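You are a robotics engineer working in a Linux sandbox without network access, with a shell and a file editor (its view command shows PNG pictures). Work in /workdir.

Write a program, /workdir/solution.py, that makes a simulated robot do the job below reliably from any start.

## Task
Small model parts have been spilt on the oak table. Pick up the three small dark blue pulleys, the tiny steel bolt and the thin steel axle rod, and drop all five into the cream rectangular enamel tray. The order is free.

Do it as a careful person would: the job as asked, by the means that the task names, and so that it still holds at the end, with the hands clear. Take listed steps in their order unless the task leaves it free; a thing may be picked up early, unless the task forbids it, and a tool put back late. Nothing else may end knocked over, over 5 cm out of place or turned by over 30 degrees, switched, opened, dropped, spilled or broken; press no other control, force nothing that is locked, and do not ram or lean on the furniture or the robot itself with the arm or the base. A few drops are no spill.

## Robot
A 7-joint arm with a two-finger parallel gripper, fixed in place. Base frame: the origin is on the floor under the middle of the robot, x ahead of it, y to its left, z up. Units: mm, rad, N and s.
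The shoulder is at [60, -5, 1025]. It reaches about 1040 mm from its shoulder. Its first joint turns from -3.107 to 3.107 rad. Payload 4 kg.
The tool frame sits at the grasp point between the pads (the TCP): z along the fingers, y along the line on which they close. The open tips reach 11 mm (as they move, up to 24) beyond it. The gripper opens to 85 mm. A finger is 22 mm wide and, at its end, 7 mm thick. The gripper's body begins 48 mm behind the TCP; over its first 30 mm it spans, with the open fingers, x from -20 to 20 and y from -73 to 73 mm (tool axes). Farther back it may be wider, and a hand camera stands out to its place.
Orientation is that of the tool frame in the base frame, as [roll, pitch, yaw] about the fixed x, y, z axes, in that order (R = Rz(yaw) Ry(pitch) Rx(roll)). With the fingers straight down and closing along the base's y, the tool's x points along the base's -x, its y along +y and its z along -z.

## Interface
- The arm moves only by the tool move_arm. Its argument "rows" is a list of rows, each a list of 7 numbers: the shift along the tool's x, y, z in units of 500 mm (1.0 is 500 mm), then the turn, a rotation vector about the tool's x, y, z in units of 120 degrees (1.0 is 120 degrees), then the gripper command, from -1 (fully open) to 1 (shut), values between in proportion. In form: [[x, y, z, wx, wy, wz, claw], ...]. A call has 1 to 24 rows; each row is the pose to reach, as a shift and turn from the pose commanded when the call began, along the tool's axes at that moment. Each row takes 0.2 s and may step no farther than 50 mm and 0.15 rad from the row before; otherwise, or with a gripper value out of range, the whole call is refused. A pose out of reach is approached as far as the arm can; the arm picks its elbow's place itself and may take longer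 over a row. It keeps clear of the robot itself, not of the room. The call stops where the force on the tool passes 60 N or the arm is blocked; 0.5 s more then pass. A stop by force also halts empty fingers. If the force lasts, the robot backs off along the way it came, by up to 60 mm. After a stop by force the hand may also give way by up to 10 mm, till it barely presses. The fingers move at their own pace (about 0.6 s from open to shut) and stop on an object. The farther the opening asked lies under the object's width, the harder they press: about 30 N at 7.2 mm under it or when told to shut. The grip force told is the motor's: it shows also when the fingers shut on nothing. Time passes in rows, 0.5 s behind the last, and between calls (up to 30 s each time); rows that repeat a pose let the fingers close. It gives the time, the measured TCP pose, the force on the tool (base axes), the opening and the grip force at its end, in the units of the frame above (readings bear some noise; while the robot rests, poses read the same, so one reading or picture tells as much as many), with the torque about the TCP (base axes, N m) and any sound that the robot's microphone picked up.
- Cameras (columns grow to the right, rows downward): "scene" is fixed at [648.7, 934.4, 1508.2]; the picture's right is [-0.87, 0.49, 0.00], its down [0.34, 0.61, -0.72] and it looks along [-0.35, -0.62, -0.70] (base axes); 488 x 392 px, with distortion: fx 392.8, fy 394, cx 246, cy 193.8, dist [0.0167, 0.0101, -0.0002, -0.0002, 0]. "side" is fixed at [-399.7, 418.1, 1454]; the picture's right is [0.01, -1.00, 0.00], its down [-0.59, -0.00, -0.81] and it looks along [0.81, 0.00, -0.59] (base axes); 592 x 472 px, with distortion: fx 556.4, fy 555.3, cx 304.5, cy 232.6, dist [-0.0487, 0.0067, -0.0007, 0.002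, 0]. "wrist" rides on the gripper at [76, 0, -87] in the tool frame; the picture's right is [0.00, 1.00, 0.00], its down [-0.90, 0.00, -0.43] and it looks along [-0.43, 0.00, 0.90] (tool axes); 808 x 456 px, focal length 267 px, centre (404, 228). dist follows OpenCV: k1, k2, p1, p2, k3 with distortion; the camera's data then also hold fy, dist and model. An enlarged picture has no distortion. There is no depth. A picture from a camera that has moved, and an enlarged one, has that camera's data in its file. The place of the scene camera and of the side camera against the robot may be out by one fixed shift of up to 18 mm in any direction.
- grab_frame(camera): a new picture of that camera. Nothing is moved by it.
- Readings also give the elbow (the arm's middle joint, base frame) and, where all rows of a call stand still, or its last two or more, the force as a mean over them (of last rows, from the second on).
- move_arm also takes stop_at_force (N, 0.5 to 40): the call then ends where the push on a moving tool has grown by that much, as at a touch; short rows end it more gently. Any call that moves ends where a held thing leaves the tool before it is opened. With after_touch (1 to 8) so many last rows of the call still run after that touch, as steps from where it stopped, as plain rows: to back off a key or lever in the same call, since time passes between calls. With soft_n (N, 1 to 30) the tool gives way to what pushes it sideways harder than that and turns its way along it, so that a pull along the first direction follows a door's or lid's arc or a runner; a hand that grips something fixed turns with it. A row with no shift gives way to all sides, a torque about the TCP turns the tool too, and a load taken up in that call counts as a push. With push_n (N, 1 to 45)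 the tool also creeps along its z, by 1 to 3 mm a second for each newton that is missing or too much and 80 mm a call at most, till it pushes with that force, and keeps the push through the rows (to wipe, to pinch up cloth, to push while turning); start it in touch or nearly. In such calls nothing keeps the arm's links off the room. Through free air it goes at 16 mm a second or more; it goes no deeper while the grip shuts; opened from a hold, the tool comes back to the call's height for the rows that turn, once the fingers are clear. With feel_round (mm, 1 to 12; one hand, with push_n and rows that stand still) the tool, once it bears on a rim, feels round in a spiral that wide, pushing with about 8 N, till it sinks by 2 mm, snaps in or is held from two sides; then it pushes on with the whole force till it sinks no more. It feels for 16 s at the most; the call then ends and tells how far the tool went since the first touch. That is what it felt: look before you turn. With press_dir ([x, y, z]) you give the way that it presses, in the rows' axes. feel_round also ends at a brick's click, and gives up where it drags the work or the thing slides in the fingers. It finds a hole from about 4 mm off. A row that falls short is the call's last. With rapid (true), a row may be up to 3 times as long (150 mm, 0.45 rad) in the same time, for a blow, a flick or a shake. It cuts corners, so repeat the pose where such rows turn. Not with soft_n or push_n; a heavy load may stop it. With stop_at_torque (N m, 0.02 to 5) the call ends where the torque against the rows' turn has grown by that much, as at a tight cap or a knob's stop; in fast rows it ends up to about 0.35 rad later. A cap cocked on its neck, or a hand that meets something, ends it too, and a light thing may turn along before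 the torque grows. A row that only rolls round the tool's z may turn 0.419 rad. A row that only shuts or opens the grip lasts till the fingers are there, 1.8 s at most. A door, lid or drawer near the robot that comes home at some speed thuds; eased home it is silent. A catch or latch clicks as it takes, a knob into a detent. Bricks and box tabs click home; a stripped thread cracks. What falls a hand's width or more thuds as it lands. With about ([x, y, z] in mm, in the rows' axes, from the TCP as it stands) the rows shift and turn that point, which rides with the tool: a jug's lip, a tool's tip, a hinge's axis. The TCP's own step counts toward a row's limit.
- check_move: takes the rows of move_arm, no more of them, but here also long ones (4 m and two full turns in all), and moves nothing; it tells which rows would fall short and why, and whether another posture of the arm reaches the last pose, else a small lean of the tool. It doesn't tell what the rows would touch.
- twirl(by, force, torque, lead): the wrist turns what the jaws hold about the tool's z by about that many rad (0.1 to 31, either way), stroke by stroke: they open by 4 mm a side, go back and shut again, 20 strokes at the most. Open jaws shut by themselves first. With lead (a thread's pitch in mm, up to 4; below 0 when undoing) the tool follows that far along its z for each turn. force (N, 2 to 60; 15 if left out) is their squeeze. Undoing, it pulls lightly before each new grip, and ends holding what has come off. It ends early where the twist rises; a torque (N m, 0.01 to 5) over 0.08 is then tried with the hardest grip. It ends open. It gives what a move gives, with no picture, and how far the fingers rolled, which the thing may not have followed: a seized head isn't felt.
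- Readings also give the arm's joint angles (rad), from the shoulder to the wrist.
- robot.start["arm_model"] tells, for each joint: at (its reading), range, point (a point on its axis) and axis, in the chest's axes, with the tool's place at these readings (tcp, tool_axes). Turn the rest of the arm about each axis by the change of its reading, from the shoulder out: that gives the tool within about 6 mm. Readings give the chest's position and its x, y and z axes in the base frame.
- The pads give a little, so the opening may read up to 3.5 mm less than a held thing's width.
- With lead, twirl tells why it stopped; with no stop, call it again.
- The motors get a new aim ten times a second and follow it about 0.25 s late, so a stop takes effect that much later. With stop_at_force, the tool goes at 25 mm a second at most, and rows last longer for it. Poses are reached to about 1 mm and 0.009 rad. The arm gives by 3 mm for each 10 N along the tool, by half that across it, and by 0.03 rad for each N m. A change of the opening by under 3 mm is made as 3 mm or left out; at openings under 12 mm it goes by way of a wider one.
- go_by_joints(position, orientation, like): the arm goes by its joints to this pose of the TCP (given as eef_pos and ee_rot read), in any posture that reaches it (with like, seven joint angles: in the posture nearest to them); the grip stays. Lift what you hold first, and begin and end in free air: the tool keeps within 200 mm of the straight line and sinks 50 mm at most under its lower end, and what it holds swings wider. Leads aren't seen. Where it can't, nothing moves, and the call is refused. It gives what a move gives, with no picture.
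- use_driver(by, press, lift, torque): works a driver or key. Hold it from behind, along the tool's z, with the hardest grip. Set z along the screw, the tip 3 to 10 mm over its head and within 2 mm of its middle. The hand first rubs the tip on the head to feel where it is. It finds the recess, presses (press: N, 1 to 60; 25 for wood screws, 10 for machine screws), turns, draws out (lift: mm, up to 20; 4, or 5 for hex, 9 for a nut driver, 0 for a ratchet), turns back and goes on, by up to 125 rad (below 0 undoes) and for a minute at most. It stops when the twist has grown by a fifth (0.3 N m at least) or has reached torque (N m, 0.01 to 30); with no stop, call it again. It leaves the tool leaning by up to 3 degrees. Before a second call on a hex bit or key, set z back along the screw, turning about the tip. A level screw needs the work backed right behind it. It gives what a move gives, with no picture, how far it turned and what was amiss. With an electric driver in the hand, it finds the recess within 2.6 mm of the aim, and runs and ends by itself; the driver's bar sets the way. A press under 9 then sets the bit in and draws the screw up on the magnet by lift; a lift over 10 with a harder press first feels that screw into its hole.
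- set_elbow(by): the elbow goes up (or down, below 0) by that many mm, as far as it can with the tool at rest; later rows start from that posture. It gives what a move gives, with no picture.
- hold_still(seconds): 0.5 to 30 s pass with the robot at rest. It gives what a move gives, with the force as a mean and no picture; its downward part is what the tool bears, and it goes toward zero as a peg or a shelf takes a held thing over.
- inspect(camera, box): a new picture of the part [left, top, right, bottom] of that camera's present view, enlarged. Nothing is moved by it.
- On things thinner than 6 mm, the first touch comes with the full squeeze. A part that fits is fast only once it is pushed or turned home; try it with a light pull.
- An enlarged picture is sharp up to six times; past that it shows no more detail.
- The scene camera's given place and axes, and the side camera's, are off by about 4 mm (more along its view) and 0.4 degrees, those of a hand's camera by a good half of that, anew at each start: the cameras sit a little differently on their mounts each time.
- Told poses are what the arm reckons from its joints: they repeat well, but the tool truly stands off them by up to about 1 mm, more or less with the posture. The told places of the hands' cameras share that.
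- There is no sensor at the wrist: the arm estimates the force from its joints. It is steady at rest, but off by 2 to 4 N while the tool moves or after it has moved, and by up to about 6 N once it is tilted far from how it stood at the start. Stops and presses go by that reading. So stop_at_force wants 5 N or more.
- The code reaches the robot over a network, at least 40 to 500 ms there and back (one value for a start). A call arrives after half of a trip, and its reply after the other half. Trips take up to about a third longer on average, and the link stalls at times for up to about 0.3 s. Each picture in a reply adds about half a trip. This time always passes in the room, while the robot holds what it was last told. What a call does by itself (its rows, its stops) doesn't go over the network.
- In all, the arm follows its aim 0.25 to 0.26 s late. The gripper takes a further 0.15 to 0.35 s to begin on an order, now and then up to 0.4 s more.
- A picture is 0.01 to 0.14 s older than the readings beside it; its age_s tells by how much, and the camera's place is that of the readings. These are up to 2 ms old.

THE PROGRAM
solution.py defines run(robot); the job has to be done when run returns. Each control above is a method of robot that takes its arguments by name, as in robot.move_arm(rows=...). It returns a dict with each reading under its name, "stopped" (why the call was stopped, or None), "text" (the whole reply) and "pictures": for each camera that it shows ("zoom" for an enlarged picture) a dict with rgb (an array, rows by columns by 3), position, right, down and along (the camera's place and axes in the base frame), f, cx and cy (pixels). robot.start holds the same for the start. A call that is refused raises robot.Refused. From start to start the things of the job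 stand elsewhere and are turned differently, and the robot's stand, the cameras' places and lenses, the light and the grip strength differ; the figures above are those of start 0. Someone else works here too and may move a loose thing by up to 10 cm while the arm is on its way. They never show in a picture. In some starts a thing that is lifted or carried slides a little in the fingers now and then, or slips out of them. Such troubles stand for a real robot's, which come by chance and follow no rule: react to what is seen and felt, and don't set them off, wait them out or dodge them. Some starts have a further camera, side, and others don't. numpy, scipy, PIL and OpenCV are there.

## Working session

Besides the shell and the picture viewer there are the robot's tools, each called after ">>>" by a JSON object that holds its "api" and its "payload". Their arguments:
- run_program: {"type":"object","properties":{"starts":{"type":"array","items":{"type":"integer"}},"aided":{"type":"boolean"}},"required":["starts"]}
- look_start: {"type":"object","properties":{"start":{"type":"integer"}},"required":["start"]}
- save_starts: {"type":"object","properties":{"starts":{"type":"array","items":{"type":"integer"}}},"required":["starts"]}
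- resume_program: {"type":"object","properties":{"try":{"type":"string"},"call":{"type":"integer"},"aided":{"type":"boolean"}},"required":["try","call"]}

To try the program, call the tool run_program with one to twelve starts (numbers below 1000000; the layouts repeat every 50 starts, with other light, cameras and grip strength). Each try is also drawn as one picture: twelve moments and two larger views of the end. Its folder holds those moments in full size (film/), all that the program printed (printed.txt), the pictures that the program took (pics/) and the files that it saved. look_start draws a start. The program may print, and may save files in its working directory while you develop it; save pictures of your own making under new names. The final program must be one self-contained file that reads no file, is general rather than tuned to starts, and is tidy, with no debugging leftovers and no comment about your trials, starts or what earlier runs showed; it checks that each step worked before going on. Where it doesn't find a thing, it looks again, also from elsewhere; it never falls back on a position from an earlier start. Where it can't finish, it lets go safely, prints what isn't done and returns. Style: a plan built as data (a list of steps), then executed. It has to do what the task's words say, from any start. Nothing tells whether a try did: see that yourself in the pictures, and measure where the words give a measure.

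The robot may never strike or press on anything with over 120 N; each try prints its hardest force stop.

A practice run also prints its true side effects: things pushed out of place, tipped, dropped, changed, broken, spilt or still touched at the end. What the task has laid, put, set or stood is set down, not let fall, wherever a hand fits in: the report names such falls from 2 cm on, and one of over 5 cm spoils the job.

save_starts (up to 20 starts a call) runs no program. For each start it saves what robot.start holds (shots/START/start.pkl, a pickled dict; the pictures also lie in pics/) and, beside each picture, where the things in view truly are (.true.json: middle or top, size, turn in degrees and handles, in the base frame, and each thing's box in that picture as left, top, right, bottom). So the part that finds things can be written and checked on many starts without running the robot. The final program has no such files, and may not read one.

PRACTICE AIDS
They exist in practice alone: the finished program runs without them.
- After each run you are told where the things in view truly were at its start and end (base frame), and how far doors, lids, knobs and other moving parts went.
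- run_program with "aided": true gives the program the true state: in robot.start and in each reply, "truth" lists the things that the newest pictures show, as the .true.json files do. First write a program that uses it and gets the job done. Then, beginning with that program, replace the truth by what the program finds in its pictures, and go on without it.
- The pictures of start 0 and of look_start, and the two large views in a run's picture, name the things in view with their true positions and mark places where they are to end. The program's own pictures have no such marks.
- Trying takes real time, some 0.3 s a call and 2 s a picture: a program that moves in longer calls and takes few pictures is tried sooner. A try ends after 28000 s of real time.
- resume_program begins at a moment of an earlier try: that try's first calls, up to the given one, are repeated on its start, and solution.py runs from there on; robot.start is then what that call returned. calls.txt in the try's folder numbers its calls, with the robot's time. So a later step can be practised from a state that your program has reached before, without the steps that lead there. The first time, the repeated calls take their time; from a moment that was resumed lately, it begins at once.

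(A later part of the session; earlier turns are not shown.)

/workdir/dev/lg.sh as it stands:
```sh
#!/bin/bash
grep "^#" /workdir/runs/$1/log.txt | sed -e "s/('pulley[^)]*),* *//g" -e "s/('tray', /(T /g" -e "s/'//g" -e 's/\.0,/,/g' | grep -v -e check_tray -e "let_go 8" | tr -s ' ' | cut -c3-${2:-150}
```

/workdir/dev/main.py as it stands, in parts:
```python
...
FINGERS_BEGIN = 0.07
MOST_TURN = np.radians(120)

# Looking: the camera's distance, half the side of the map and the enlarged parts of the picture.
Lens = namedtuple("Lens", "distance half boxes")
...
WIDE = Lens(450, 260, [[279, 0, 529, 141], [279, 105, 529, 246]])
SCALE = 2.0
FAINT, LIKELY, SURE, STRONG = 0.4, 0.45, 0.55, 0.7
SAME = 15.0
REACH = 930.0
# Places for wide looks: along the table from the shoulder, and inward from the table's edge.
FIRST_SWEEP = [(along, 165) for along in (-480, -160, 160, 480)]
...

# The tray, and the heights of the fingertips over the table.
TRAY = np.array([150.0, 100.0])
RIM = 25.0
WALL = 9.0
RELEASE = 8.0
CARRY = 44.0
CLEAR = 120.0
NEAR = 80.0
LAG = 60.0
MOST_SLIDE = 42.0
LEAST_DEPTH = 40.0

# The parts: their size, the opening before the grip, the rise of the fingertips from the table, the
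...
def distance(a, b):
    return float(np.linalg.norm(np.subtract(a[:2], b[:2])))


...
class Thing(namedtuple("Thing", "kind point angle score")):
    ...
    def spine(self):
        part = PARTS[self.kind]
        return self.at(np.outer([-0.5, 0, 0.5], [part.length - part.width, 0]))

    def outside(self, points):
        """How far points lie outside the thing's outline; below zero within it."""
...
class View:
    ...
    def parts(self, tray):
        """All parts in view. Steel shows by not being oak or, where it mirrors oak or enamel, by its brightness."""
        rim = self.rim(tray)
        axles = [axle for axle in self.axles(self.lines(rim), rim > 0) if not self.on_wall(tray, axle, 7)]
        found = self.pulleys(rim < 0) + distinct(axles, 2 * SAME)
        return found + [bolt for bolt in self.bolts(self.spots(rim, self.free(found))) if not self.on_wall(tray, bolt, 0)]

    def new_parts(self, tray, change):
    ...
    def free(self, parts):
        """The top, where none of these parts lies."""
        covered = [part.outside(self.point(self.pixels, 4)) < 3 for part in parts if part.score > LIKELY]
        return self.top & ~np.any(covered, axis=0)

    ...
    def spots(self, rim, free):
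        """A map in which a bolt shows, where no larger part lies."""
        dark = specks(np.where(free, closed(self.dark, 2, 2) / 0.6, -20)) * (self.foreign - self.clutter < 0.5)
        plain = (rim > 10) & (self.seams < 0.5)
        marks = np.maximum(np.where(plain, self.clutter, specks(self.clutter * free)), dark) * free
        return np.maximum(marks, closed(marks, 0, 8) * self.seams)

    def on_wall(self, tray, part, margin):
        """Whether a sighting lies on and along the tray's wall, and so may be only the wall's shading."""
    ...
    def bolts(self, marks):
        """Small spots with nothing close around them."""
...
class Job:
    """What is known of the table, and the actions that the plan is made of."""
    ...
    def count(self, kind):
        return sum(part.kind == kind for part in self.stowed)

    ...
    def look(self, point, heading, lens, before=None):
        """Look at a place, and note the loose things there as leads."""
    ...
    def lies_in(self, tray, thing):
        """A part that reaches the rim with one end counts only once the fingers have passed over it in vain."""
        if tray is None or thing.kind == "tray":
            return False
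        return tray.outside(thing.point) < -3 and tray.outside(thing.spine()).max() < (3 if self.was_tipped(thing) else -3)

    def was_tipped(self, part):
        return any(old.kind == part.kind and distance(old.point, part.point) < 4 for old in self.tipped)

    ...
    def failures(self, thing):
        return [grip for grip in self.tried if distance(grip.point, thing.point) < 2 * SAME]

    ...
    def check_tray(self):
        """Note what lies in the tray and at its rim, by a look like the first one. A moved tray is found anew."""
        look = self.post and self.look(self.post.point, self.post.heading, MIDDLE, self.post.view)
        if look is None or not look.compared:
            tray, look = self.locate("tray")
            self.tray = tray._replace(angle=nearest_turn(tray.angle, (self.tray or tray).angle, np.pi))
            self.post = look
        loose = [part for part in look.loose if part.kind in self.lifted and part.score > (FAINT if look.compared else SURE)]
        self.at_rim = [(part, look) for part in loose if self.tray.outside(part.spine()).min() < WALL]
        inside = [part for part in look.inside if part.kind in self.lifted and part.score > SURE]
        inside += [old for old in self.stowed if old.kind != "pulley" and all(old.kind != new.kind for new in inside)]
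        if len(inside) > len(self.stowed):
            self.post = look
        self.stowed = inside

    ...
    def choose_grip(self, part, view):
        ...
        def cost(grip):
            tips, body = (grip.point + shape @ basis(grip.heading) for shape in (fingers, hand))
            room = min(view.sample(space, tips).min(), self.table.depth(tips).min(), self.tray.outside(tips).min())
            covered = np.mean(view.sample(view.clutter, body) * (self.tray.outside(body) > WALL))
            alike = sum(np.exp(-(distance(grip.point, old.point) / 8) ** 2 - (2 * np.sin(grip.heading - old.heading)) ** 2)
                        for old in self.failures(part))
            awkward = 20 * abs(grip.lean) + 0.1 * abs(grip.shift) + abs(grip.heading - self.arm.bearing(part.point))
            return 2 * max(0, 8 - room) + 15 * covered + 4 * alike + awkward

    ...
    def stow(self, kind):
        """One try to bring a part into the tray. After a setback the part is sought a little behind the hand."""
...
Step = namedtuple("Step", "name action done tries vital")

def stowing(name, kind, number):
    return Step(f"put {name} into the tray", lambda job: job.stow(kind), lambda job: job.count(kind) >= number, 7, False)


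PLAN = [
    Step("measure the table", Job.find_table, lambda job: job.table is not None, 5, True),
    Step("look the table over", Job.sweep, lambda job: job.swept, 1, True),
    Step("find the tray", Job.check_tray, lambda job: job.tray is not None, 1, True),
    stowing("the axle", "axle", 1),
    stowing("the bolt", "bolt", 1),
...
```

```bash
cd /workdir; cp dev/main.py dev/main_v6.py; python3 - <<'E'
import re
p='dev/main.py'; s=open(p).read()
def rep(a,b):
    global s
    assert s.count(a)==1,(a,s.count(a))
    s=s.replace(a,b)
rep('''SCALE = 2.0
FAINT, LIKELY, SURE, STRONG = 0.4, 0.45, 0.55, 0.7
SAME = 15.0
REACH = 930.0
''','''# The maps' pixels per mm, the scores of sightings, and the distance within which two sightings are one.
SCALE = 2.0
FAINT, LIKELY, FAIR, SURE, STRONG = 0.4, 0.45, 0.5, 0.55, 0.7
SAME = 15.0
''')
rep('''MOST_TURN = np.radians(120)
''','''MOST_TURN = np.radians(120)
REACH = 930.0
''')
rep('''# The tray, and the heights of the fingertips over the table.
TRAY = np.array([150.0, 100.0])
RIM = 25.0
WALL = 9.0
RELEASE = 8.0
CARRY = 44.0
CLEAR = 120.0
NEAR = 80.0
LAG = 60.0
MOST_SLIDE = 42.0
LEAST_DEPTH = 40.0
''','''# The tray: its size, what counts as near it, how far it may be slid, and how near to the table's edge.
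TRAY = np.array([150.0, 100.0])
RIM = 25.0
WALL = 9.0
NEAR = 80.0
MOST_SLIDE = 42.0
LEAST_DEPTH = 40.0

# The heights of the fingertips over the table, and how far the hand goes on after losing a part.
RELEASE = 8.0
CARRY = 44.0
CLEAR = 120.0
LAG = 60.0
''')
rep('''        loose = [part for part in look.loose if part.kind in self.lifted and part.score > (FAINT if look.compared else SURE)]
        self.at_rim = [(part, look) for part in loose if self.tray.outside(part.spine()).min() < WALL]
        inside = [part for part in look.inside if part.kind in self.lifted and part.score > SURE]
''','''        least_loose, least_inside = (FAINT, FAIR) if look.compared else (SURE, SURE)
        loose = [part for part in look.loose if part.kind in self.lifted and part.score > least_loose]
        self.at_rim = [(part, look) for part in loose if self.tray.outside(part.spine()).min() < WALL]
        inside = [part for part in look.inside if part.kind in self.lifted and part.score > least_inside]
''')
rep('''        return found + [bolt for bolt in self.bolts(self.spots(rim, self.free(found))) if not self.on_wall(tray, bolt, 0)]
''','''        bolts = self.bolts(self.spots(rim, self.free(found)))
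        return found + [bolt for bolt in bolts if not self.on_wall(tray, bolt, 0)]
''')
rep('''        return tray.outside(thing.point) < -3 and tray.outside(thing.spine()).max() < (3 if self.was_tipped(thing) else -3)
''','''        limit = 3 if self.was_tipped(thing) else -3
        return tray.outside(thing.point) < -3 and tray.outside(thing.spine()).max() < limit
''')
rep('''            alike = sum(np.exp(-(distance(grip.point, old.point) / 8) ** 2 - (2 * np.sin(grip.heading - old.heading)) ** 2)
                        for old in self.failures(part))
''','''            unlike = [np.hypot(distance(grip.point, old.point) / 8, 2 * np.sin(grip.heading - old.heading))
                      for old in self.failures(part)]
            alike = np.exp(-np.square(unlike)).sum()
''')
rep('''def stowing(name, kind, number):
    return Step(f"put {name} into the tray", lambda job: job.stow(kind), lambda job: job.count(kind) >= number, 7, False)
''','''def stowing(name, kind, number):
    return Step(f"put {name} into the tray", action=lambda job: job.stow(kind),
                done=lambda job: job.count(kind) >= number, tries=7, vital=False)
''')
rep('''    Step("measure the table", Job.find_table, lambda job: job.table is not None, 5, True),
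    Step("look the table over", Job.sweep, lambda job: job.swept, 1, True),
    Step("find the tray", Job.check_tray, lambda job: job.tray is not None, 1, True),
''','''    Step("measure the table", action=Job.find_table, done=lambda job: job.table is not None, tries=5, vital=True),
    Step("look the table over", action=Job.sweep, done=lambda job: job.swept, tries=1, vital=True),
    Step("find the tray", action=Job.check_tray, done=lambda job: job.tray is not None, tries=1, vital=True),
''')
open(p,'w').write(s)
E
awk 'length>120{print FILENAME":"FNR": "length}' dev/main.py; python3 -m pyflakes dev/main.py 2>&1 | head; python3 - <<'E'
import re
s=open('/workdir/dev/main.py').read()
names=set(re.findall(r'^\s*def (\w+)',s,re.M))|set(re.findall(r'^([A-Z_]+) =',s,re.M))
for n in sorted(names):
    if len(re.findall(r'\b'+n+r'\b',s))<2: print('unused',n)
E
cat dev/main.py dev/log.py > solution.py; python3 -c "import solution"
```

```text
python3.13: No module named pyflakes
```

```bash
cd /workdir; ls runs | tr '\n' ' '; echo; ls shots | tr '\n' ' '
```

```text
003_start0 004_start2 005_start0 006_start0 007_start0 008_start1 008_start3 009_start10 009_start15 009_start19 009_start4 009_start5 009_start9 010_start11 010_start27 010_start4 010_start5 011_start0 011_start2 011_start3 012_start12 012_start13 012_start14 012_start16 012_start17 012_start6 012_start7 012_start8 013_start1 013_start10 013_start11 013_start15 013_start18 013_start4 013_start5 013_start9 014_start19 014_start20 014_start21 014_start22 014_start23 014_start24 015_start25 015_start26 015_start28 015_start29 016_start69 016_start71 016_start72 016_start73 016_start74 016_start76 017_start121 017_start122 017_start123 017_start124 017_start126 017_start27 017_start70 017_start75 017_start78 017_start79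 018_start51 018_start52 018_start53 018_start54 018_start56 018_start57 018_start58 018_start59 019_start51 019_start52 019_start53 019_start56 019_start57 019_start58 020_start51 021_start51 021_start53 021_start58 021_start60 021_start61 021_start62 022_start111 022_start112 022_start63 022_start64 022_start65 022_start66 022_start67 022_start68 023_start111 023_start112 023_start113 023_start114 023_start115 023_start64 
0 1 10 11 12 13 14 15 16 17 18 19 2 20 21 22 23 24 25 26 27 28 29 3 4 5 6 7 8 9 
```

>>> {"api": "run_program", "payload": {"starts": [150,155,157,159,166,167,177,179]}}

```text
start 150: the program ran to its end; ended at 224 s after 110 calls; force stops 0; side effects: none; picture: runs/024_start150/film.png
truly, at the start (base frame, mm): small blue pulley middle [163.0, 561.0, 765.0], turned 12.0 degrees; enamel parts tray middle [350.0, 452.0, 772.0], turned 29.0 degrees; small blue pulley middle [543.0, 376.0, 765.0], turned 110.0 degrees; small blue pulley middle [167.0, 704.0, 765.0], turned -143.0 degrees; medium steel axle middle [672.0, 199.0, 762.0], turned 84.0 degrees; medium perforated strip middle [576.0, 506.0, 761.0], turned -41.0 degrees; brass flywheel middle [506.0, 619.0, 764.0], turned -45.0 degrees
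truly, at the end (base frame, mm): small blue pulley middle [359.0, 471.0, 769.0], turned -19.0 degrees; enamel parts tray middle [350.0, 452.0, 772.0], turned 29.0 degrees; small blue pulley middle [306.0, 440.0, 769.0], turned 97.0 degrees; small blue pulley middle [331.0, 455.0, 769.0], turned 175.0 degrees; small steel bolt middle [386.0, 485.0, 768.0], turned -46.0 degrees; medium steel axle middle [361.0, 433.0, 766.0], turned 120.0 degrees; medium perforated strip middle [576.0, 506.0, 761.0], turned -41.0 degrees; brass flywheel middle [506.0, 619.0, 764.0], turned -45.0 degrees; tie-on ticket middle [579.0, 619.0, 760.0], turned 160.0 degrees; grease brush middle [447.0, 732.0, 765.0], turned -37.0 degrees; knurled brush cap middle [737.0, 444.0, 814.0], turned -45.0 degrees; red thread middle [664.0, 592.0, 763.0]; electric motor shaft middle [736.0, 443.0, 792.0], turned to 0.0 degrees (shut 0.0, open 360.0)
truly, parts that move: electric motor shaft turns from 0 (shut) to 360 (open) degrees: 0 at the start, 0 to 0 on the way, 0 at the end; electric motor reversing lever turns from 0 (shut) to 28 (open) degrees: 0 at the start, 0 to 0 on the way, 0 at the end; nickel motor reversing lever turns from 0 (shut) to 24 (open) degrees: -0 at the start, -0 to -0 on the way, -0 at the end; nickel motor brake lever turns from 0 (shut) to 20 (open) degrees: -0 at the start, -0 to -0 on the way, -0 at the end; brown motor brake lever turns from 0 (shut) to 20 (open) degrees: -0 at the start, -0 to -0 on the way, -0 at the end; brown motor reversing lever turns from 0 (shut) to -24 (open) degrees: 0 at the start, 0 to 0 on the way, 0 at the end; crackle black clockwork motor drive shaft turns from 0 (shut) to 360 (open) degrees: 0 at the start, 0 to 0 on the way, 0 at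 the end; red motor brake lever turns from 0 (shut) to 14 (open) degrees: -0 at the start, -0 to -0 on the way, -0 at the end
All five parts are seen lying in the tray.

start 155: the program ran to its end; ended at 252 s after 110 calls; force stops 1, the hardest at 60 N; side effects: none; picture: runs/024_start155/film.png
truly, at the start (base frame, mm): small blue pulley middle [339.0, 420.0, 765.0], turned -146.0 degrees; enamel parts tray middle [503.0, 321.0, 772.0], turned 125.0 degrees; small blue pulley middle [832.0, 128.0, 765.0], turned 38.0 degrees; small blue pulley middle [111.0, 605.0, 765.0], turned 78.0 degrees; medium steel axle middle [762.0, -22.0, 762.0], turned -98.0 degrees
truly, at the end (base frame, mm): small blue pulley middle [500.0, 302.0, 769.0], turned -77.0 degrees; enamel parts tray middle [503.0, 321.0, 772.0], turned 125.0 degrees; small blue pulley middle [519.0, 276.0, 769.0], turned 155.0 degrees; small blue pulley middle [484.0, 326.0, 769.0], turned 149.0 degrees; small steel bolt middle [467.0, 351.0, 768.0], turned -8.0 degrees; medium steel axle middle [521.0, 332.0, 766.0], turned 35.0 degrees; medium perforated strip middle [647.0, 435.0, 761.0], turned -41.0 degrees; brass flywheel middle [576.0, 548.0, 764.0], turned -45.0 degrees; knurled brush cap middle [807.0, 374.0, 814.0], turned -45.0 degrees; tie-on ticket middle [650.0, 548.0, 760.0], turned 160.0 degrees; electric motor shaft middle [806.0, 373.0, 792.0], turned to 0.0 degrees (shut 0.0, open 360.0); red thread middle [734.0, 522.0, 763.0]; electric motor middle [835.0, 362.0, 792.0], turned -45.0 degrees; grease brush middle [517.0, 661.0, 765.0], turned -37.0 degrees; electric motor reversing lever middle [863.0, 328.0, 799.0], turned to 0.0 degrees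 (shut 0.0, open 28.0)
truly, parts that move: electric motor shaft turns from 0 (shut) to 360 (open) degrees: 0 at the start, 0 to 0 on the way, 0 at the end; electric motor reversing lever turns from 0 (shut) to 28 (open) degrees: 0 at the start, 0 to 0 on the way, 0 at the end; nickel motor reversing lever turns from 0 (shut) to 24 (open) degrees: -0 at the start, -0 to -0 on the way, -0 at the end; red motor reversing lever turns from 0 (shut) to 16 (open) degrees: -0 at the start, -0 to -0 on the way, -0 at the end; brown motor brake lever turns from 0 (shut) to 20 (open) degrees: -0 at the start, -0 to -0 on the way, -0 at the end; red motor brake lever turns from 0 (shut) to 14 (open) degrees: -0 at the start, -0 to -0 on the way, -0 at the end; nickel motor brake lever turns from 0 (shut) to 20 (open) degrees: -0 at the start, -0 to -0 on the way, -0 at the end
All five parts are seen lying in the tray.

start 157: the program ran to its end; ended at 232 s after 119 calls; force stops 0; side effects: none; picture: runs/024_start157/film.png
truly, at the start (base frame, mm): small blue pulley middle [145.0, 498.0, 765.0], turned 71.0 degrees; enamel parts tray middle [281.0, 527.0, 772.0], turned -86.0 degrees; small blue pulley middle [580.0, 165.0, 765.0], turned -5.0 degrees; small blue pulley middle [274.0, 369.0, 765.0], turned 26.0 degrees; small steel bolt middle [473.0, 337.0, 764.0], turned 38.0 degrees; medium steel axle middle [587.0, 276.0, 762.0], turned 22.0 degrees
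truly, at the end (base frame, mm): small blue pulley middle [275.0, 480.0, 769.0], turned 118.0 degrees; enamel parts tray middle [281.0, 527.0, 772.0], turned -86.0 degrees; small blue pulley middle [273.0, 510.0, 769.0], turned 73.0 degrees; small blue pulley middle [270.0, 540.0, 769.0], turned 73.0 degrees; small steel bolt middle [268.0, 569.0, 768.0], turned 127.0 degrees; medium steel axle middle [306.0, 526.0, 766.0], turned 5.0 degrees; brass flywheel middle [470.0, 584.0, 764.0], turned -45.0 degrees; grease brush middle [411.0, 696.0, 765.0], turned -37.0 degrees; hard felt polishing block middle [332.0, 813.0, 771.0], turned -30.0 degrees; medium perforated strip middle [541.0, 470.0, 761.0], turned -41.0 degrees; tie-on ticket middle [544.0, 584.0, 760.0], turned 160.0 degrees; grease tin lid middle [466.0, 764.0, 779.0], turned -45.0 degrees; grease tin middle [466.0, 764.0, 771.0], turned -45.0 degrees; sponge middle [240.0, 863.0, 776.0]
truly, parts that move: electric motor shaft turns from 0 (shut) to 360 (open) degrees: 0 at the start, 0 to 0 on the way, 0 at the end; electric motor reversing lever turns from 0 (shut) to 28 (open) degrees: 0 at the start, 0 to 0 on the way, 0 at the end; nickel motor reversing lever turns from 0 (shut) to 24 (open) degrees: -0 at the start, -0 to -0 on the way, -0 at the end; nickel motor brake lever turns from 0 (shut) to 20 (open) degrees: -0 at the start, -0 to -0 on the way, -0 at the end; brown motor brake lever turns from 0 (shut) to 20 (open) degrees: -0 at the start, -0 to -0 on the way, -0 at the end; brown motor reversing lever turns from 0 (shut) to -24 (open) degrees: 0 at the start, 0 to 0 on the way, 0 at the end; red motor brake lever turns from 0 (shut) to 14 (open) degrees: -0 at the start, -0 to -0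 on the way, -0 at the end; red motor reversing lever turns from 0 (shut) to 16 (open) degrees: -0 at the start, -0 to -0 on the way, -0 at the end
bolt: the fingers did not close on the bolt
All five parts are seen lying in the tray.

start 159: the program ran to its end; ended at 230 s after 110 calls; force stops 0; side effects: none; picture: runs/024_start159/film.png
truly, at the start (base frame, mm): small blue pulley middle [133.0, 581.0, 765.0], turned 140.0 degrees; enamel parts tray middle [416.0, 386.0, 772.0], turned -83.0 degrees; small blue pulley middle [712.0, 227.0, 765.0], turned -98.0 degrees; small blue pulley middle [68.0, 604.0, 765.0], turned 70.0 degrees; medium steel axle middle [585.0, 181.0, 762.0], turned 139.0 degrees; brass flywheel middle [505.0, 548.0, 764.0], turned -45.0 degrees; medium perforated strip middle [576.0, 435.0, 761.0], turned -41.0 degrees; tie-on ticket middle [579.0, 548.0, 760.0], turned 160.0 degrees; grease brush middle [447.0, 661.0, 765.0], turned -37.0 degrees; red thread middle [664.0, 522.0, 763.0]; knurled brush cap middle [737.0, 374.0, 814.0], turned -45.0 degrees; electric motor shaft middle [736.0, 373.0, 792.0], turned to 0.0 degrees (shut 0.0, open 360.0)
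truly, at the end (base frame, mm): small blue pulley middle [404.0, 399.0, 769.0], turned 158.0 degrees; enamel parts tray middle [416.0, 386.0, 772.0], turned -83.0 degrees; small blue pulley middle [412.0, 341.0, 769.0], turned -15.0 degrees; small blue pulley middle [408.0, 369.0, 769.0], turned 75.0 degrees; small steel bolt middle [401.0, 430.0, 768.0], turned 126.0 degrees; medium steel axle middle [440.0, 387.0, 766.0], turned -173.0 degrees; brass flywheel middle [505.0, 548.0, 764.0], turned -45.0 degrees; medium perforated strip middle [576.0, 435.0, 761.0], turned -41.0 degrees; tie-on ticket middle [579.0, 548.0, 760.0], turned 160.0 degrees; grease brush middle [447.0, 661.0, 765.0], turned -37.0 degrees; red thread middle [664.0, 522.0, 763.0]; knurled brush cap middle [737.0, 374.0, 814.0], turned -45.0 degrees; electric motor shaft middle [736.0, 373.0, 792.0], turned to 0.0 degrees (shut 0.0, open 360.0); grease tin lid middle [502.0, 729.0, 779.0], turned -45.0 degrees; red motor reversing lever middle [751.0, 536.0, 837.0], turned to -0.0 degrees (shut 0.0, open 16.0); red motor brake lever middle [729.0, 524.0, 788.0], turned to -0.0 degrees (shut 0.0, open 14.0)
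truly, parts that move: electric motor shaft turns from 0 (shut) to 360 (open) degrees: 0 at the start, 0 to 0 on the way, 0 at the end; electric motor reversing lever turns from 0 (shut) to 28 (open) degrees: 0 at the start, 0 to 0 on the way, 0 at the end; nickel motor reversing lever turns from 0 (shut) to 24 (open) degrees: -0 at the start, -0 to -0 on the way, -0 at the end; nickel motor brake lever turns from 0 (shut) to 20 (open) degrees: -0 at the start, -0 to -0 on the way, -0 at the end; brown motor brake lever turns from 0 (shut) to 20 (open) degrees: -0 at the start, -0 to -0 on the way, -0 at the end; red motor reversing lever turns from 0 (shut) to 16 (open) degrees: -0 at the start, -0 to -0 on the way, -0 at the end; brown motor reversing lever turns from 0 (shut) to -24 (open) degrees: 0 at the start, 0 to 0 on the way, 0 at the end; red motor brake lever turns from 0 (shut) to 14 (open) degrees: -0 at the start, -0 to -0 on the way, -0 at the end
All five parts are seen lying in the tray.

start 166: the program ran to its end; ended at 232 s after 121 calls; force stops 0; side effects: none; picture: runs/024_start166/film.png
truly, at the start (base frame, mm): small blue pulley middle [335.0, 569.0, 765.0], turned 76.0 degrees; enamel parts tray middle [457.0, 310.0, 772.0], turned 56.0 degrees; small blue pulley middle [679.0, 170.0, 765.0], turned -89.0 degrees; small blue pulley middle [404.0, 512.0, 765.0], turned 136.0 degrees; small steel bolt middle [728.0, 201.0, 764.0], turned 75.0 degrees; medium steel axle middle [710.0, 293.0, 762.0], turned -90.0 degrees
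truly, at the end (base frame, mm): small blue pulley middle [457.0, 329.0, 769.0], turned 80.0 degrees; enamel parts tray middle [457.0, 310.0, 772.0], turned 56.0 degrees; small blue pulley middle [424.0, 279.0, 769.0], turned -48.0 degrees; small blue pulley middle [441.0, 304.0, 769.0], turned 132.0 degrees; small steel bolt middle [473.0, 354.0, 768.0], turned 143.0 degrees; medium steel axle middle [476.0, 296.0, 766.0], turned -33.0 degrees; medium perforated strip middle [612.0, 470.0, 761.0], turned -41.0 degrees; brass flywheel middle [541.0, 583.0, 764.0], turned -45.0 degrees; knurled brush cap middle [772.0, 409.0, 814.0], turned -45.0 degrees; tie-on ticket middle [614.0, 583.0, 760.0], turned 160.0 degrees; electric motor shaft middle [771.0, 408.0, 792.0], turned to 0.0 degrees (shut 0.0, open 360.0); red thread middle [699.0, 557.0, 763.0]; electric motor middle [800.0, 397.0, 792.0], turned -45.0 degrees
truly, parts that move: electric motor shaft turns from 0 (shut) to 360 (open) degrees: 0 at the start, 0 to 0 on the way, 0 at the end; electric motor reversing lever turns from 0 (shut) to 28 (open) degrees: 0 at the start, 0 to 0 on the way, 0 at the end; nickel motor reversing lever turns from 0 (shut) to 24 (open) degrees: -0 at the start, -0 to -0 on the way, -0 at the end; nickel motor brake lever turns from 0 (shut) to 20 (open) degrees: -0 at the start, -0 to -0 on the way, -0 at the end; brown motor brake lever turns from 0 (shut) to 20 (open) degrees: -0 at the start, -0 to -0 on the way, -0 at the end; red motor reversing lever turns from 0 (shut) to 16 (open) degrees: -0 at the start, -0 to -0 on the way, -0 at the end; red motor brake lever turns from 0 (shut) to 14 (open) degrees: -0 at the start, -0 to -0 on the way, -0 at the end; riveted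 black clockwork motor drive shaft turns from 0 (shut) to 360 (open) degrees: 0 at the start, 0 to 0 on the way, 0 at the end
bolt: the fingers did not close on the bolt
All five parts are seen lying in the tray.

start 167: the program ran to its end; ended at 267 s after 138 calls; force stops 0; side effects: none; picture: runs/024_start167/film.png
truly, at the start (base frame, mm): small blue pulley middle [199.0, 606.0, 765.0], turned 53.0 degrees; enamel parts tray middle [425.0, 320.0, 772.0], turned -96.0 degrees; small blue pulley middle [544.0, 100.0, 765.0], turned 166.0 degrees; small blue pulley middle [206.0, 505.0, 765.0], turned -94.0 degrees; small steel bolt middle [597.0, 287.0, 764.0], turned 88.0 degrees; medium steel axle middle [564.0, 235.0, 762.0], turned 50.0 degrees; medium perforated strip middle [576.0, 435.0, 761.0], turned -41.0 degrees; brass flywheel middle [506.0, 548.0, 764.0], turned -45.0 degrees; tie-on ticket middle [579.0, 548.0, 760.0], turned 160.0 degrees; knurled brush cap middle [737.0, 373.0, 814.0], turned -45.0 degrees; electric motor shaft middle [736.0, 372.0, 792.0], turned to 0.0 degrees (shut 0.0, open 360.0)
truly, at the end (base frame, mm): small blue pulley middle [412.0, 316.0, 775.0], turned -12.0 degrees; enamel parts tray middle [425.0, 320.0, 772.0], turned -96.0 degrees; small blue pulley middle [408.0, 283.0, 769.0], turned -152.0 degrees; small blue pulley middle [415.0, 345.0, 769.0], turned -74.0 degrees; small steel bolt middle [417.0, 368.0, 767.0], turned 80.0 degrees; medium steel axle middle [447.0, 323.0, 766.0], turned 173.0 degrees; medium perforated strip middle [576.0, 435.0, 761.0], turned -41.0 degrees; brass flywheel middle [506.0, 548.0, 764.0], turned -45.0 degrees; tie-on ticket middle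 [579.0, 548.0, 760.0], turned 160.0 degrees; knurled brush cap middle [737.0, 373.0, 814.0], turned -45.0 degrees; electric motor shaft middle [736.0, 372.0, 792.0], turned to 0.0 degrees (shut 0.0, open 360.0); red thread middle [664.0, 521.0, 763.0]; grease brush middle [447.0, 661.0, 765.0], turned -37.0 degrees; electric motor middle [765.0, 362.0, 792.0], turned -45.0 degrees
truly, parts that move: electric motor shaft turns from 0 (shut) to 360 (open) degrees: 0 at the start, 0 to 0 on the way, 0 at the end; electric motor reversing lever turns from 0 (shut) to 28 (open) degrees: 0 at the start, 0 to 0 on the way, 0 at the end; nickel motor reversing lever turns from 0 (shut) to 24 (open) degrees: -0 at the start, -0 to -0 on the way, -0 at the end; outer terminal nut turns from 0 (shut) to 360 (open) degrees: -0 at the start, -0 to -0 on the way, -0 at the end; inner terminal nut turns from 0 (shut) to 360 (open) degrees: 0 at the start, 0 to 0 on the way, 0 at the end; nickel motor brake lever turns from 0 (shut) to 20 (open) degrees: -0 at the start, -0 to -0 on the way, -0 at the end; brown motor brake lever turns from 0 (shut) to 20 (open) degrees: -0 at the start, -0 to -0 on the way, -0 at the end; red motor brake lever turns from 0 (shut) to 14 (open) degrees: -0 at the start, -0 to -0 on the way, -0 at the end
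bolt: the part slipped from the fingers
pulley: the part slipped from the fingers
All five parts are seen lying in the tray.

start 177: the program ran to its end; ended at 242 s after 115 calls; force stops 0; side effects: none; picture: runs/024_start177/film.png
truly, at the start (base frame, mm): small blue pulley middle [365.0, 298.0, 765.0], turned -91.0 degrees; enamel parts tray middle [472.0, 345.0, 772.0], turned 127.0 degrees; small blue pulley middle [549.0, 120.0, 765.0], turned 10.0 degrees; small blue pulley middle [307.0, 345.0, 765.0], turned 109.0 degrees; small steel bolt middle [655.0, 23.0, 764.0], turned -155.0 degrees; medium steel axle middle [683.0, 184.0, 762.0], turned -26.0 degrees; brass flywheel middle [505.0, 548.0, 764.0], turned -45.0 degrees; medium perforated strip middle [576.0, 435.0, 761.0], turned -41.0 degrees; grease brush middle [447.0, 661.0, 765.0], turned -37.0 degrees; tie-on ticket middle [579.0, 548.0, 760.0], turned 160.0 degrees
truly, at the end (base frame, mm): small blue pulley middle [448.0, 352.0, 769.0], turned 1.0 degrees; enamel parts tray middle [472.0, 345.0, 772.0], turned 127.0 degrees; small blue pulley middle [485.0, 305.0, 769.0], turned 112.0 degrees; small blue pulley middle [468.0, 328.0, 769.0], turned 150.0 degrees; small steel bolt middle [430.0, 377.0, 768.0], turned -54.0 degrees; medium steel axle middle [485.0, 360.0, 766.0], turned 37.0 degrees; medium perforated strip middle [576.0, 435.0, 761.0], turned -41.0 degrees; brass flywheel middle [505.0, 548.0, 764.0], turned -45.0 degrees; tie-on ticket middle [579.0, 548.0, 760.0], turned 160.0 degrees; electric motor shaft middle [736.0, 373.0, 792.0], turned to 0.0 degrees (shut 0.0, open 360.0); red thread middle [664.0, 522.0, 763.0]; electric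 motor middle [765.0, 362.0, 792.0], turned -45.0 degrees; electric motor reversing lever middle [792.0, 328.0, 799.0], turned to 0.0 degrees (shut 0.0, open 28.0); red motor reversing lever middle [751.0, 536.0, 837.0], turned to -0.0 degrees (shut 0.0, open 16.0); red motor brake lever middle [729.0, 524.0, 788.0], turned to -0.0 degrees (shut 0.0, open 14.0); brown motor brake lever middle [770.0, 482.0, 808.0], turned to -0.0 degrees (shut 0.0, open 20.0)
truly, parts that move: electric motor shaft turns from 0 (shut) to 360 (open) degrees: 0 at the start, 0 to 0 on the way, 0 at the end; electric motor reversing lever turns from 0 (shut) to 28 (open) degrees: 0 at the start, 0 to 0 on the way, 0 at the end; nickel motor reversing lever turns from 0 (shut) to 24 (open) degrees: -0 at the start, -0 to -0 on the way, -0 at the end; nickel motor brake lever turns from 0 (shut) to 20 (open) degrees: -0 at the start, -0 to -0 on the way, -0 at the end; brown motor brake lever turns from 0 (shut) to 20 (open) degrees: -0 at the start, -0 to -0 on the way, -0 at the end; red motor reversing lever turns from 0 (shut) to 16 (open) degrees: -0 at the start, -0 to -0 on the way, -0 at the end; brown motor reversing lever turns from 0 (shut) to -24 (open) degrees: 0 at the start, 0 to 0 on the way, 0 at the end; red motor brake lever turns from 0 (shut) to 14 (open) degrees: -0 at the start, -0 to -0 on the way, -0 at the end
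pulley: the fingers did not close on the pulley
All five parts are seen lying in the tray.

start 179: the program ran to its end; ended at 257 s after 126 calls; force stops 0; side effects: none; picture: runs/024_start179/film.png
truly, at the start (base frame, mm): small blue pulley middle [333.0, 680.0, 765.0], turned 123.0 degrees; enamel parts tray middle [416.0, 424.0, 772.0], turned 102.0 degrees; small blue pulley middle [793.0, 222.0, 765.0], turned -4.0 degrees; small blue pulley middle [273.0, 550.0, 765.0], turned 76.0 degrees; medium steel axle middle [729.0, 287.0, 762.0], turned 135.0 degrees
truly, at the end (base frame, mm): small blue pulley middle [450.0, 480.0, 769.0], turned 155.0 degrees; enamel parts tray middle [458.0, 491.0, 772.0], turned 101.0 degrees; small blue pulley middle [456.0, 449.0, 769.0], turned 68.0 degrees; small blue pulley middle [444.0, 508.0, 769.0], turned 130.0 degrees; small steel bolt middle [439.0, 536.0, 768.0], turned 57.0 degrees; medium steel axle middle [481.0, 498.0, 766.0], turned -169.0 degrees; brass flywheel middle [541.0, 584.0, 764.0], turned -45.0 degrees; medium perforated strip middle [611.0, 470.0, 761.0], turned -41.0 degrees; grease brush middle [482.0, 697.0, 765.0], turned -37.0 degrees; tie-on ticket middle [614.0, 584.0, 760.0], turned 160.0 degrees; grease tin lid middle [537.0, 764.0, 779.0], turned -45.0 degrees; red thread middle [699.0, 557.0, 763.0]; grease tin middle [537.0, 764.0, 771.0], turned -45.0 degrees; hard felt polishing block middle [403.0, 813.0, 771.0], turned -30.0 degrees; knurled brush cap middle [772.0, 409.0, 814.0], turned -45.0 degrees; red motor reversing lever middle [786.0, 571.0, 837.0], turned to -0.0 degrees (shut 0.0, open 16.0)
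truly, parts that move: electric motor shaft turns from 0 (shut) to 360 (open) degrees: 0 at the start, 0 to 0 on the way, 0 at the end; electric motor reversing lever turns from 0 (shut) to 28 (open) degrees: 0 at the start, 0 to 0 on the way, 0 at the end; nickel motor reversing lever turns from 0 (shut) to 24 (open) degrees: -0 at the start, -0 to -0 on the way, -0 at the end; outer terminal nut turns from 0 (shut) to 360 (open) degrees: -0 at the start, -0 to -0 on the way, -0 at the end; inner terminal nut turns from 0 (shut) to 360 (open) degrees: 0 at the start, 0 to 0 on the way, 0 at the end; nickel motor brake lever turns from 0 (shut) to 20 (open) degrees: -0 at the start, -0 to -0 on the way, -0 at the end; brown motor brake lever turns from 0 (shut) to 20 (open) degrees: -0 at the start, -0 to -0 on the way, -0 at the end; red motor reversing lever turns from 0 (shut) to 16 (open) degrees: -0 at the start, -0 to -0 on the way, -0 at the end
axle: the part slipped from the fingers
All five parts are seen lying in the tray.
```

```bash
cd /workdir; grep -n -v "^#" runs/024_start155/log.txt | grep -i -B6 -A6 "60" | grep -i -B6 -A6 "pass\|force on" | cut -c1-220 | head -40; echo; grep -n "stop\|force" runs/024_start155/log.txt | cut -c1-200 | head -30
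```

```text
8:12 t29.8 rows 10 claw -1.00  [ 587.9  298.4 1115.4] gap 85.3 f [0.4 1.3 0.9] 
10:15 t35.8 rows 9 claw -1.00  [ 740.6   64.6 1104.9] gap 85.3 f [-0.7 -0.3  0.8] 
12:18 t42.7 rows 11 claw -1.00  [475.2 300.5 997.4] gap 85.3 f [-1.7  1.2  0.7] 
14:20 t48.0 rows 12 claw -1.00  [714.9 -14.2 902.1] gap 85.3 f [-0.1  1.7  0.3] 
17:22 t50.8 rows 3 claw 0.60  [761.2 -21.9 899.9] gap 17.3 f [ 0.   0.5 -0.6] 
18:23 t55.0 rows 17 claw 0.60 F [761.4 -22.  815.9] gap 17.3 f [-0.2  0.2  2.7] 
19:24 t59.8 rows 24 claw 0.60 F [761.5 -22.  784.5] gap 17.3 f [-0.4 -0.7  2.8] stopped in row 20: the force on the tool changed by as much as was asked; the commanded pose now lies on the row's line, as far along as the
20:25 t60.8 rows 1 claw 0.60  [761.6 -22.1 784.5] gap 17.3 f [-0.8 -0.7  4. ] 
21:26 t63.2 rows 4 claw 1.00  [761.6 -21.7 784.4] gap 4.1 f [-0.6  0.7  3.4] 
22:27 t65.3 rows 6 claw 1.00  [760.8 -22.  827.6] gap 4.1 f [-1.7  0.2  0.1] 
24:28 t67.3 rows 6 claw 1.00  [720.8  88.4 827.9] gap 4.1 f [-1.  -0.5  1. ] 
25:29 t69.9 rows 9 claw 1.00  [586.4 222.6 828.1] gap 4.1 f [-1.   0.  -0.3] 
26:30 t72.0 rows 6 claw 1.00  [503.3 319.5 827.9] gap 4.1 f [-0.4  0.4  1.9] 
--
30:34 t78.8 rows 4 claw 0.69  [521.7 331.6 792. ] gap 12.9 f [-0.8  0.5  1.9] 
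--
33:36 t84.0 rows 14 claw 0.69  [ 474.2  300.6 1001.3] gap 12.9 f [-0.2  1.7 -0.7] 
35:38 t88.1 rows 6 claw 0.69  [613.5 346.6 906.5] gap 12.9 f [-0.2  0.1  0.8] 
38:40 t91.2 rows 3 claw 0.44  [654.2 371.9 904.3] gap 24.1 f [-0.6 -0.2  0.9] 
39:41 t95.4 rows 17 claw 0.44 F [654.3 372.  818.9] gap 24.1 f [-0.9 -0.4  0.3] 
40:42 t100.5 rows 22 claw 0.44 F [654.2 371.8 784.3] gap 24.1 f [-0.2  1.1  2. ] stopped in row 21: the force on the tool changed by as much as was asked; the commanded pose now lies on the row's line, as far along as th
41:43 t101.5 rows 1 claw 0.44  [654.3 371.9 784.3] gap 24.1 f [-0.3  1.2  1.6] 
42:44 t103.2 rows 4 claw 1.00  [654.3 372.4 786.8] gap 4.1 f [-0.6  0.8  0.8] stopped in row 3: the force on the tool passed its limit at 60 N (the readings are from after the stop); the commanded pose is now the measure
43:45 t105.2 rows 6 claw 1.00  [654.7 371.8 827.9] gap 4.1 f [0.9 0.2 0.7] 
45:46 t106.9 rows 4 claw 1.00  [616.8 358.5 828.3] gap 4.1 f [-0.7  0.8  0.5] 
46:47 t109.1 rows 7 claw 1.00  [548.7 335.3 828.2] gap 4.1 f [0.  1.5 0.1] 
47:48 t111.0 rows 5 claw 1.00  [503.3 319.7 828.1] gap 4.1 f [0.2 0.2 1.7] 
48:50 t113.2 rows 3 claw 1.00  [467.5 350.6 828.3] gap 4.1 f [0.3 1.5 0.4] 
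50:51 t115.9 rows 9 claw 1.00 F [467.7 350.3 792.5] gap 4.1 f [-2.7  0.3  1.3] 
51:52 t117.9 rows 4 claw 0.69  [467.8 350.4 792.6] gap 12.9 f [-2.6  0.3  1.4] 
53:53 t120.1 rows 3 claw 0.69  [468.4 350.1 903.1] gap 12.9 f [-0.3  0.8  0.2] 
54:54 t123.8 rows 14 claw 0.69  [ 474.4  300.  1000.7] gap 12.9 f [-1.3  0.3  0.8] 
56:56 t129.8 rows 13 claw 0.69  [106.4 557.8 907.1] gap 12.9 f [-0.6  0.5  0. ] 
59:58 t133.2 rows 6 claw 0.01  [114.9 607.5 904.2] gap 42.2 f [-0.9  0.   1.8] 
60:59 t137.4 rows 17 claw 0.01 F [115.2 608.1 819.3] gap 42.2 f [-0.9  1.2  3.7] 
61:60 t142.8 rows 22 claw 0.01 F [114.9 608.  782.7] gap 42.2 f [-1.  -1.1  2.4] stopped in row 22: the force on the tool changed by as much as was asked; the commanded pose now lies on the row's line, as far along as th
62:61 t143.8 rows 1 claw 0.01  [114.7 608.  784.6] gap 42.2 f [0.9 0.1 1.9] 
63:62 t145.9 rows 4 claw 1.00  [114.7 608.1 784.5] gap 22.8 f [0.8 0.2 1.9] 
64:63 t148.1 rows 6 claw 1.00  [115.9 607.7 826.9] gap 22.8 f [0.1 0.  0.4] 
66:64 t150.1 rows 6 claw 1.00  [245.4 566.9 826.4] gap 22.8 f [-1.4 -0.2  0.1] 

19:24 t59.8 rows 24 claw 0.60 F [761.5 -22.  784.5] gap 17.3 f [-0.4 -0.7  2.8] stopped in row 20: the force on the tool changed by as much as was asked; the commanded pose now lies on the row's line,
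40:42 t100.5 rows 22 claw 0.44 F [654.2 371.8 784.3] gap 24.1 f [-0.2  1.1  2. ] stopped in row 21: the force on the tool changed by as much as was asked; the commanded pose now lies on the row's line
42:44 t103.2 rows 4 claw 1.00  [654.3 372.4 786.8] gap 4.1 f [-0.6  0.8  0.8] stopped in row 3: the force on the tool passed its limit at 60 N (the readings are from after the stop); the commanded pos
61:60 t142.8 rows 22 claw 0.01 F [114.9 608.  782.7] gap 42.2 f [-1.  -1.1  2.4] stopped in row 22: the force on the tool changed by as much as was asked; the commanded pose now lies on the row's line
82:78 t183.4 rows 22 claw 0.01 F [340.  418.8 782.5] gap 41.5 f [-0.1  0.4  2.6] stopped in row 22: the force on the tool changed by as much as was asked; the commanded pose now lies on the row's line
103:96 t225.1 rows 22 claw 0.01 F [823.4 126.4 784.4] gap 41.5 f [-1.4 -0.9  3.7] stopped in row 21: the force on the tool changed by as much as was asked; the commanded pose now lies on the row's lin
```

```bash
cd /workdir; dev/lg.sh 024_start167; grep "^# \(look\|pick\|deliver\)" runs/024_start167/log.txt | tail -14 | cut -c1-260
```

```text
look 8 [110. 729.] 450 [] 
look 11 [336. 502.] 450 [(T 418, 325, 0.45), ] 
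look 14 [562. 276.] 450 [(T 422, 322, 0.84), (axle, 558, 237, 0.94), (bolt, 592, 288, 0.89)] 
look 17 [789. 50.] 450 [] 
look 19 [422. 322.] 330 [(T 425, 325, 1.07)] 
look 21 [558. 237.] 235 [(axle, 565, 238, 0.9), (bolt, 597, 289, 0.85)] 
pick [axle, [564.71, 238.17], 2.45, 0.9] [[564.71, 238.17], -0.69, 0, 0]
deliver axle [[564.71, 238.17], -0.69, 0, 0]
look 37 [422. 322.] 330 [(axle, 445, 327, 0.92)] cmp
look 39 [592. 288.] 235 [(bolt, 593, 289, 0.92)] 
pick [bolt, [593.48, 288.94], 0, 0.92] [[593.48, 288.94], 0.4, 0, 0.0]
deliver bolt [[593.48, 288.94], 0.4, 0, 0.0]
let_go 1
look 51 [422. 322.] 330 [] cmp
look 53 [538. 300.] 235 [(T 426, 321, 0.34), (bolt, 519, 309, 0.88)] 
look 55 [519. 309.] 235 [(T 426, 323, 0.47), (bolt, 519, 309, 0.89), (bolt, 472, 275, 0.6)] 
pick [bolt, [519.25, 309.01], 0, 0.89] [[519.25, 309.01], 0.66, 0, 0.0]
deliver bolt [[519.25, 309.01], 0.66, 0, 0.0]
look 69 [422. 322.] 330 [(bolt, 415, 372, 0.98)] cmp
look 71 [193. 607.] 235 [] 
pick [pulley, [193.97, 604.87], 0, 0.89] [[193.97, 604.87], 1.45, 0, 0.0]
deliver pulley [[193.97, 604.87], 1.45, 0, 0.0]
let_go 1
look 83 [271. 512.] 235 [] 
look 85 [201. 506.] 235 [] 
pick [pulley, [201.45, 503.81], 0, 0.91] [[201.45, 503.81], 1.19, 0, 0.0]
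deliver pulley [[201.45, 503.81], 1.19, 0, 0.0]
look 101 [422. 322.] 330 [] cmp
look 103 [261. 476.] 235 [] 
pick [pulley, [261.88, 478.35], 0, 0.59] [[261.88, 478.35], 1.19, 0, 0.0]
deliver pulley [[261.88, 478.35], 1.19, 0, 0.0]
look 119 [422. 322.] 330 [(axle, 446, 328, 0.42)] cmp
look 121 [539. 101.] 235 [] 
pick [pulley, [541.04, 102.59], 0, 0.89] [[541.04, 102.59], 0.66, 0, 0.0]
deliver pulley [[541.04, 102.59], 0.66, 0, 0.0]
look 137 [422. 322.] 330 [] cmp
let_go 1
# deliver pulley [[193.97, 604.87], 1.45, 0.0, 0.0]
# look 83 [271. 512.] 235 [('pulley', 200.0, 504.0, 0.85), ('pulley', 261.0, 476.0, 0.75)] 
# look 85 [201. 506.] 235 [('pulley', 201.0, 504.0, 0.91), ('pulley', 265.0, 477.0, 0.65)] 
# pick ['pulley', [201.45, 503.81], 0.0, 0.91] [[201.45, 503.81], 1.19, 0.0, 0.0]
# deliver pulley [[201.45, 503.81], 1.19, 0.0, 0.0]
# look 101 [422. 322.] 330 [('pulley', 412.0, 349.0, 0.86)] cmp
# look 103 [261. 476.] 235 [('pulley', 262.0, 478.0, 0.59)] 
# pick ['pulley', [261.88, 478.35], 0.0, 0.59] [[261.88, 478.35], 1.19, 0.0, 0.0]
# deliver pulley [[261.88, 478.35], 1.19, 0.0, 0.0]
# look 119 [422. 322.] 330 [('pulley', 412.0, 349.0, 0.86), ('pulley', 409.0, 319.0, 0.59), ('axle', 446.0, 328.0, 0.42)] cmp
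# look 121 [539. 101.] 235 [('pulley', 541.0, 103.0, 0.89)] 
# pick ['pulley', [541.04, 102.59], 0.0, 0.89] [[541.04, 102.59], 0.66, 0.0, 0.0]
# deliver pulley [[541.04, 102.59], 0.66, 0.0, 0.0]
# look 137 [422. 322.] 330 [('pulley', 405.0, 286.0, 0.9), ('pulley', 412.0, 349.0, 0.86), ('pulley', 409.0, 319.0, 0.59)] cmp
```

```bash
cd /workdir; grep -H "passed its limit" runs/*/log.txt | cut -c1-200; echo; grep -il "passed its limit" runs/*/calls.txt; ls runs/024_start155; sed -n 40,48p runs/024_start155/calls.txt | cut -c1-300
```

```text
runs/015_start26/log.txt:95 t216.9 rows 4 claw 1.00  [705.  276.7 787. ] gap 3.6 f [-0.6  0.2  1.2] stopped in row 2: the force on the tool passed its limit at 60 N (the readings are from after the st
runs/024_start155/log.txt:44 t103.2 rows 4 claw 1.00  [654.3 372.4 786.8] gap 4.1 f [-0.6  0.8  0.8] stopped in row 3: the force on the tool passed its limit at 60 N (the readings are from after the s

calls.txt
film
film.png
log.txt
pics
printed.txt
solution.py
40 91.2 s move_arm
41 95.4 s move_arm
42 100.5 s move_arm
43 101.5 s move_arm
44 103.2 s move_arm
45 105.2 s move_arm
46 106.9 s move_arm
47 109.1 s move_arm
48 111.0 s move_arm
```

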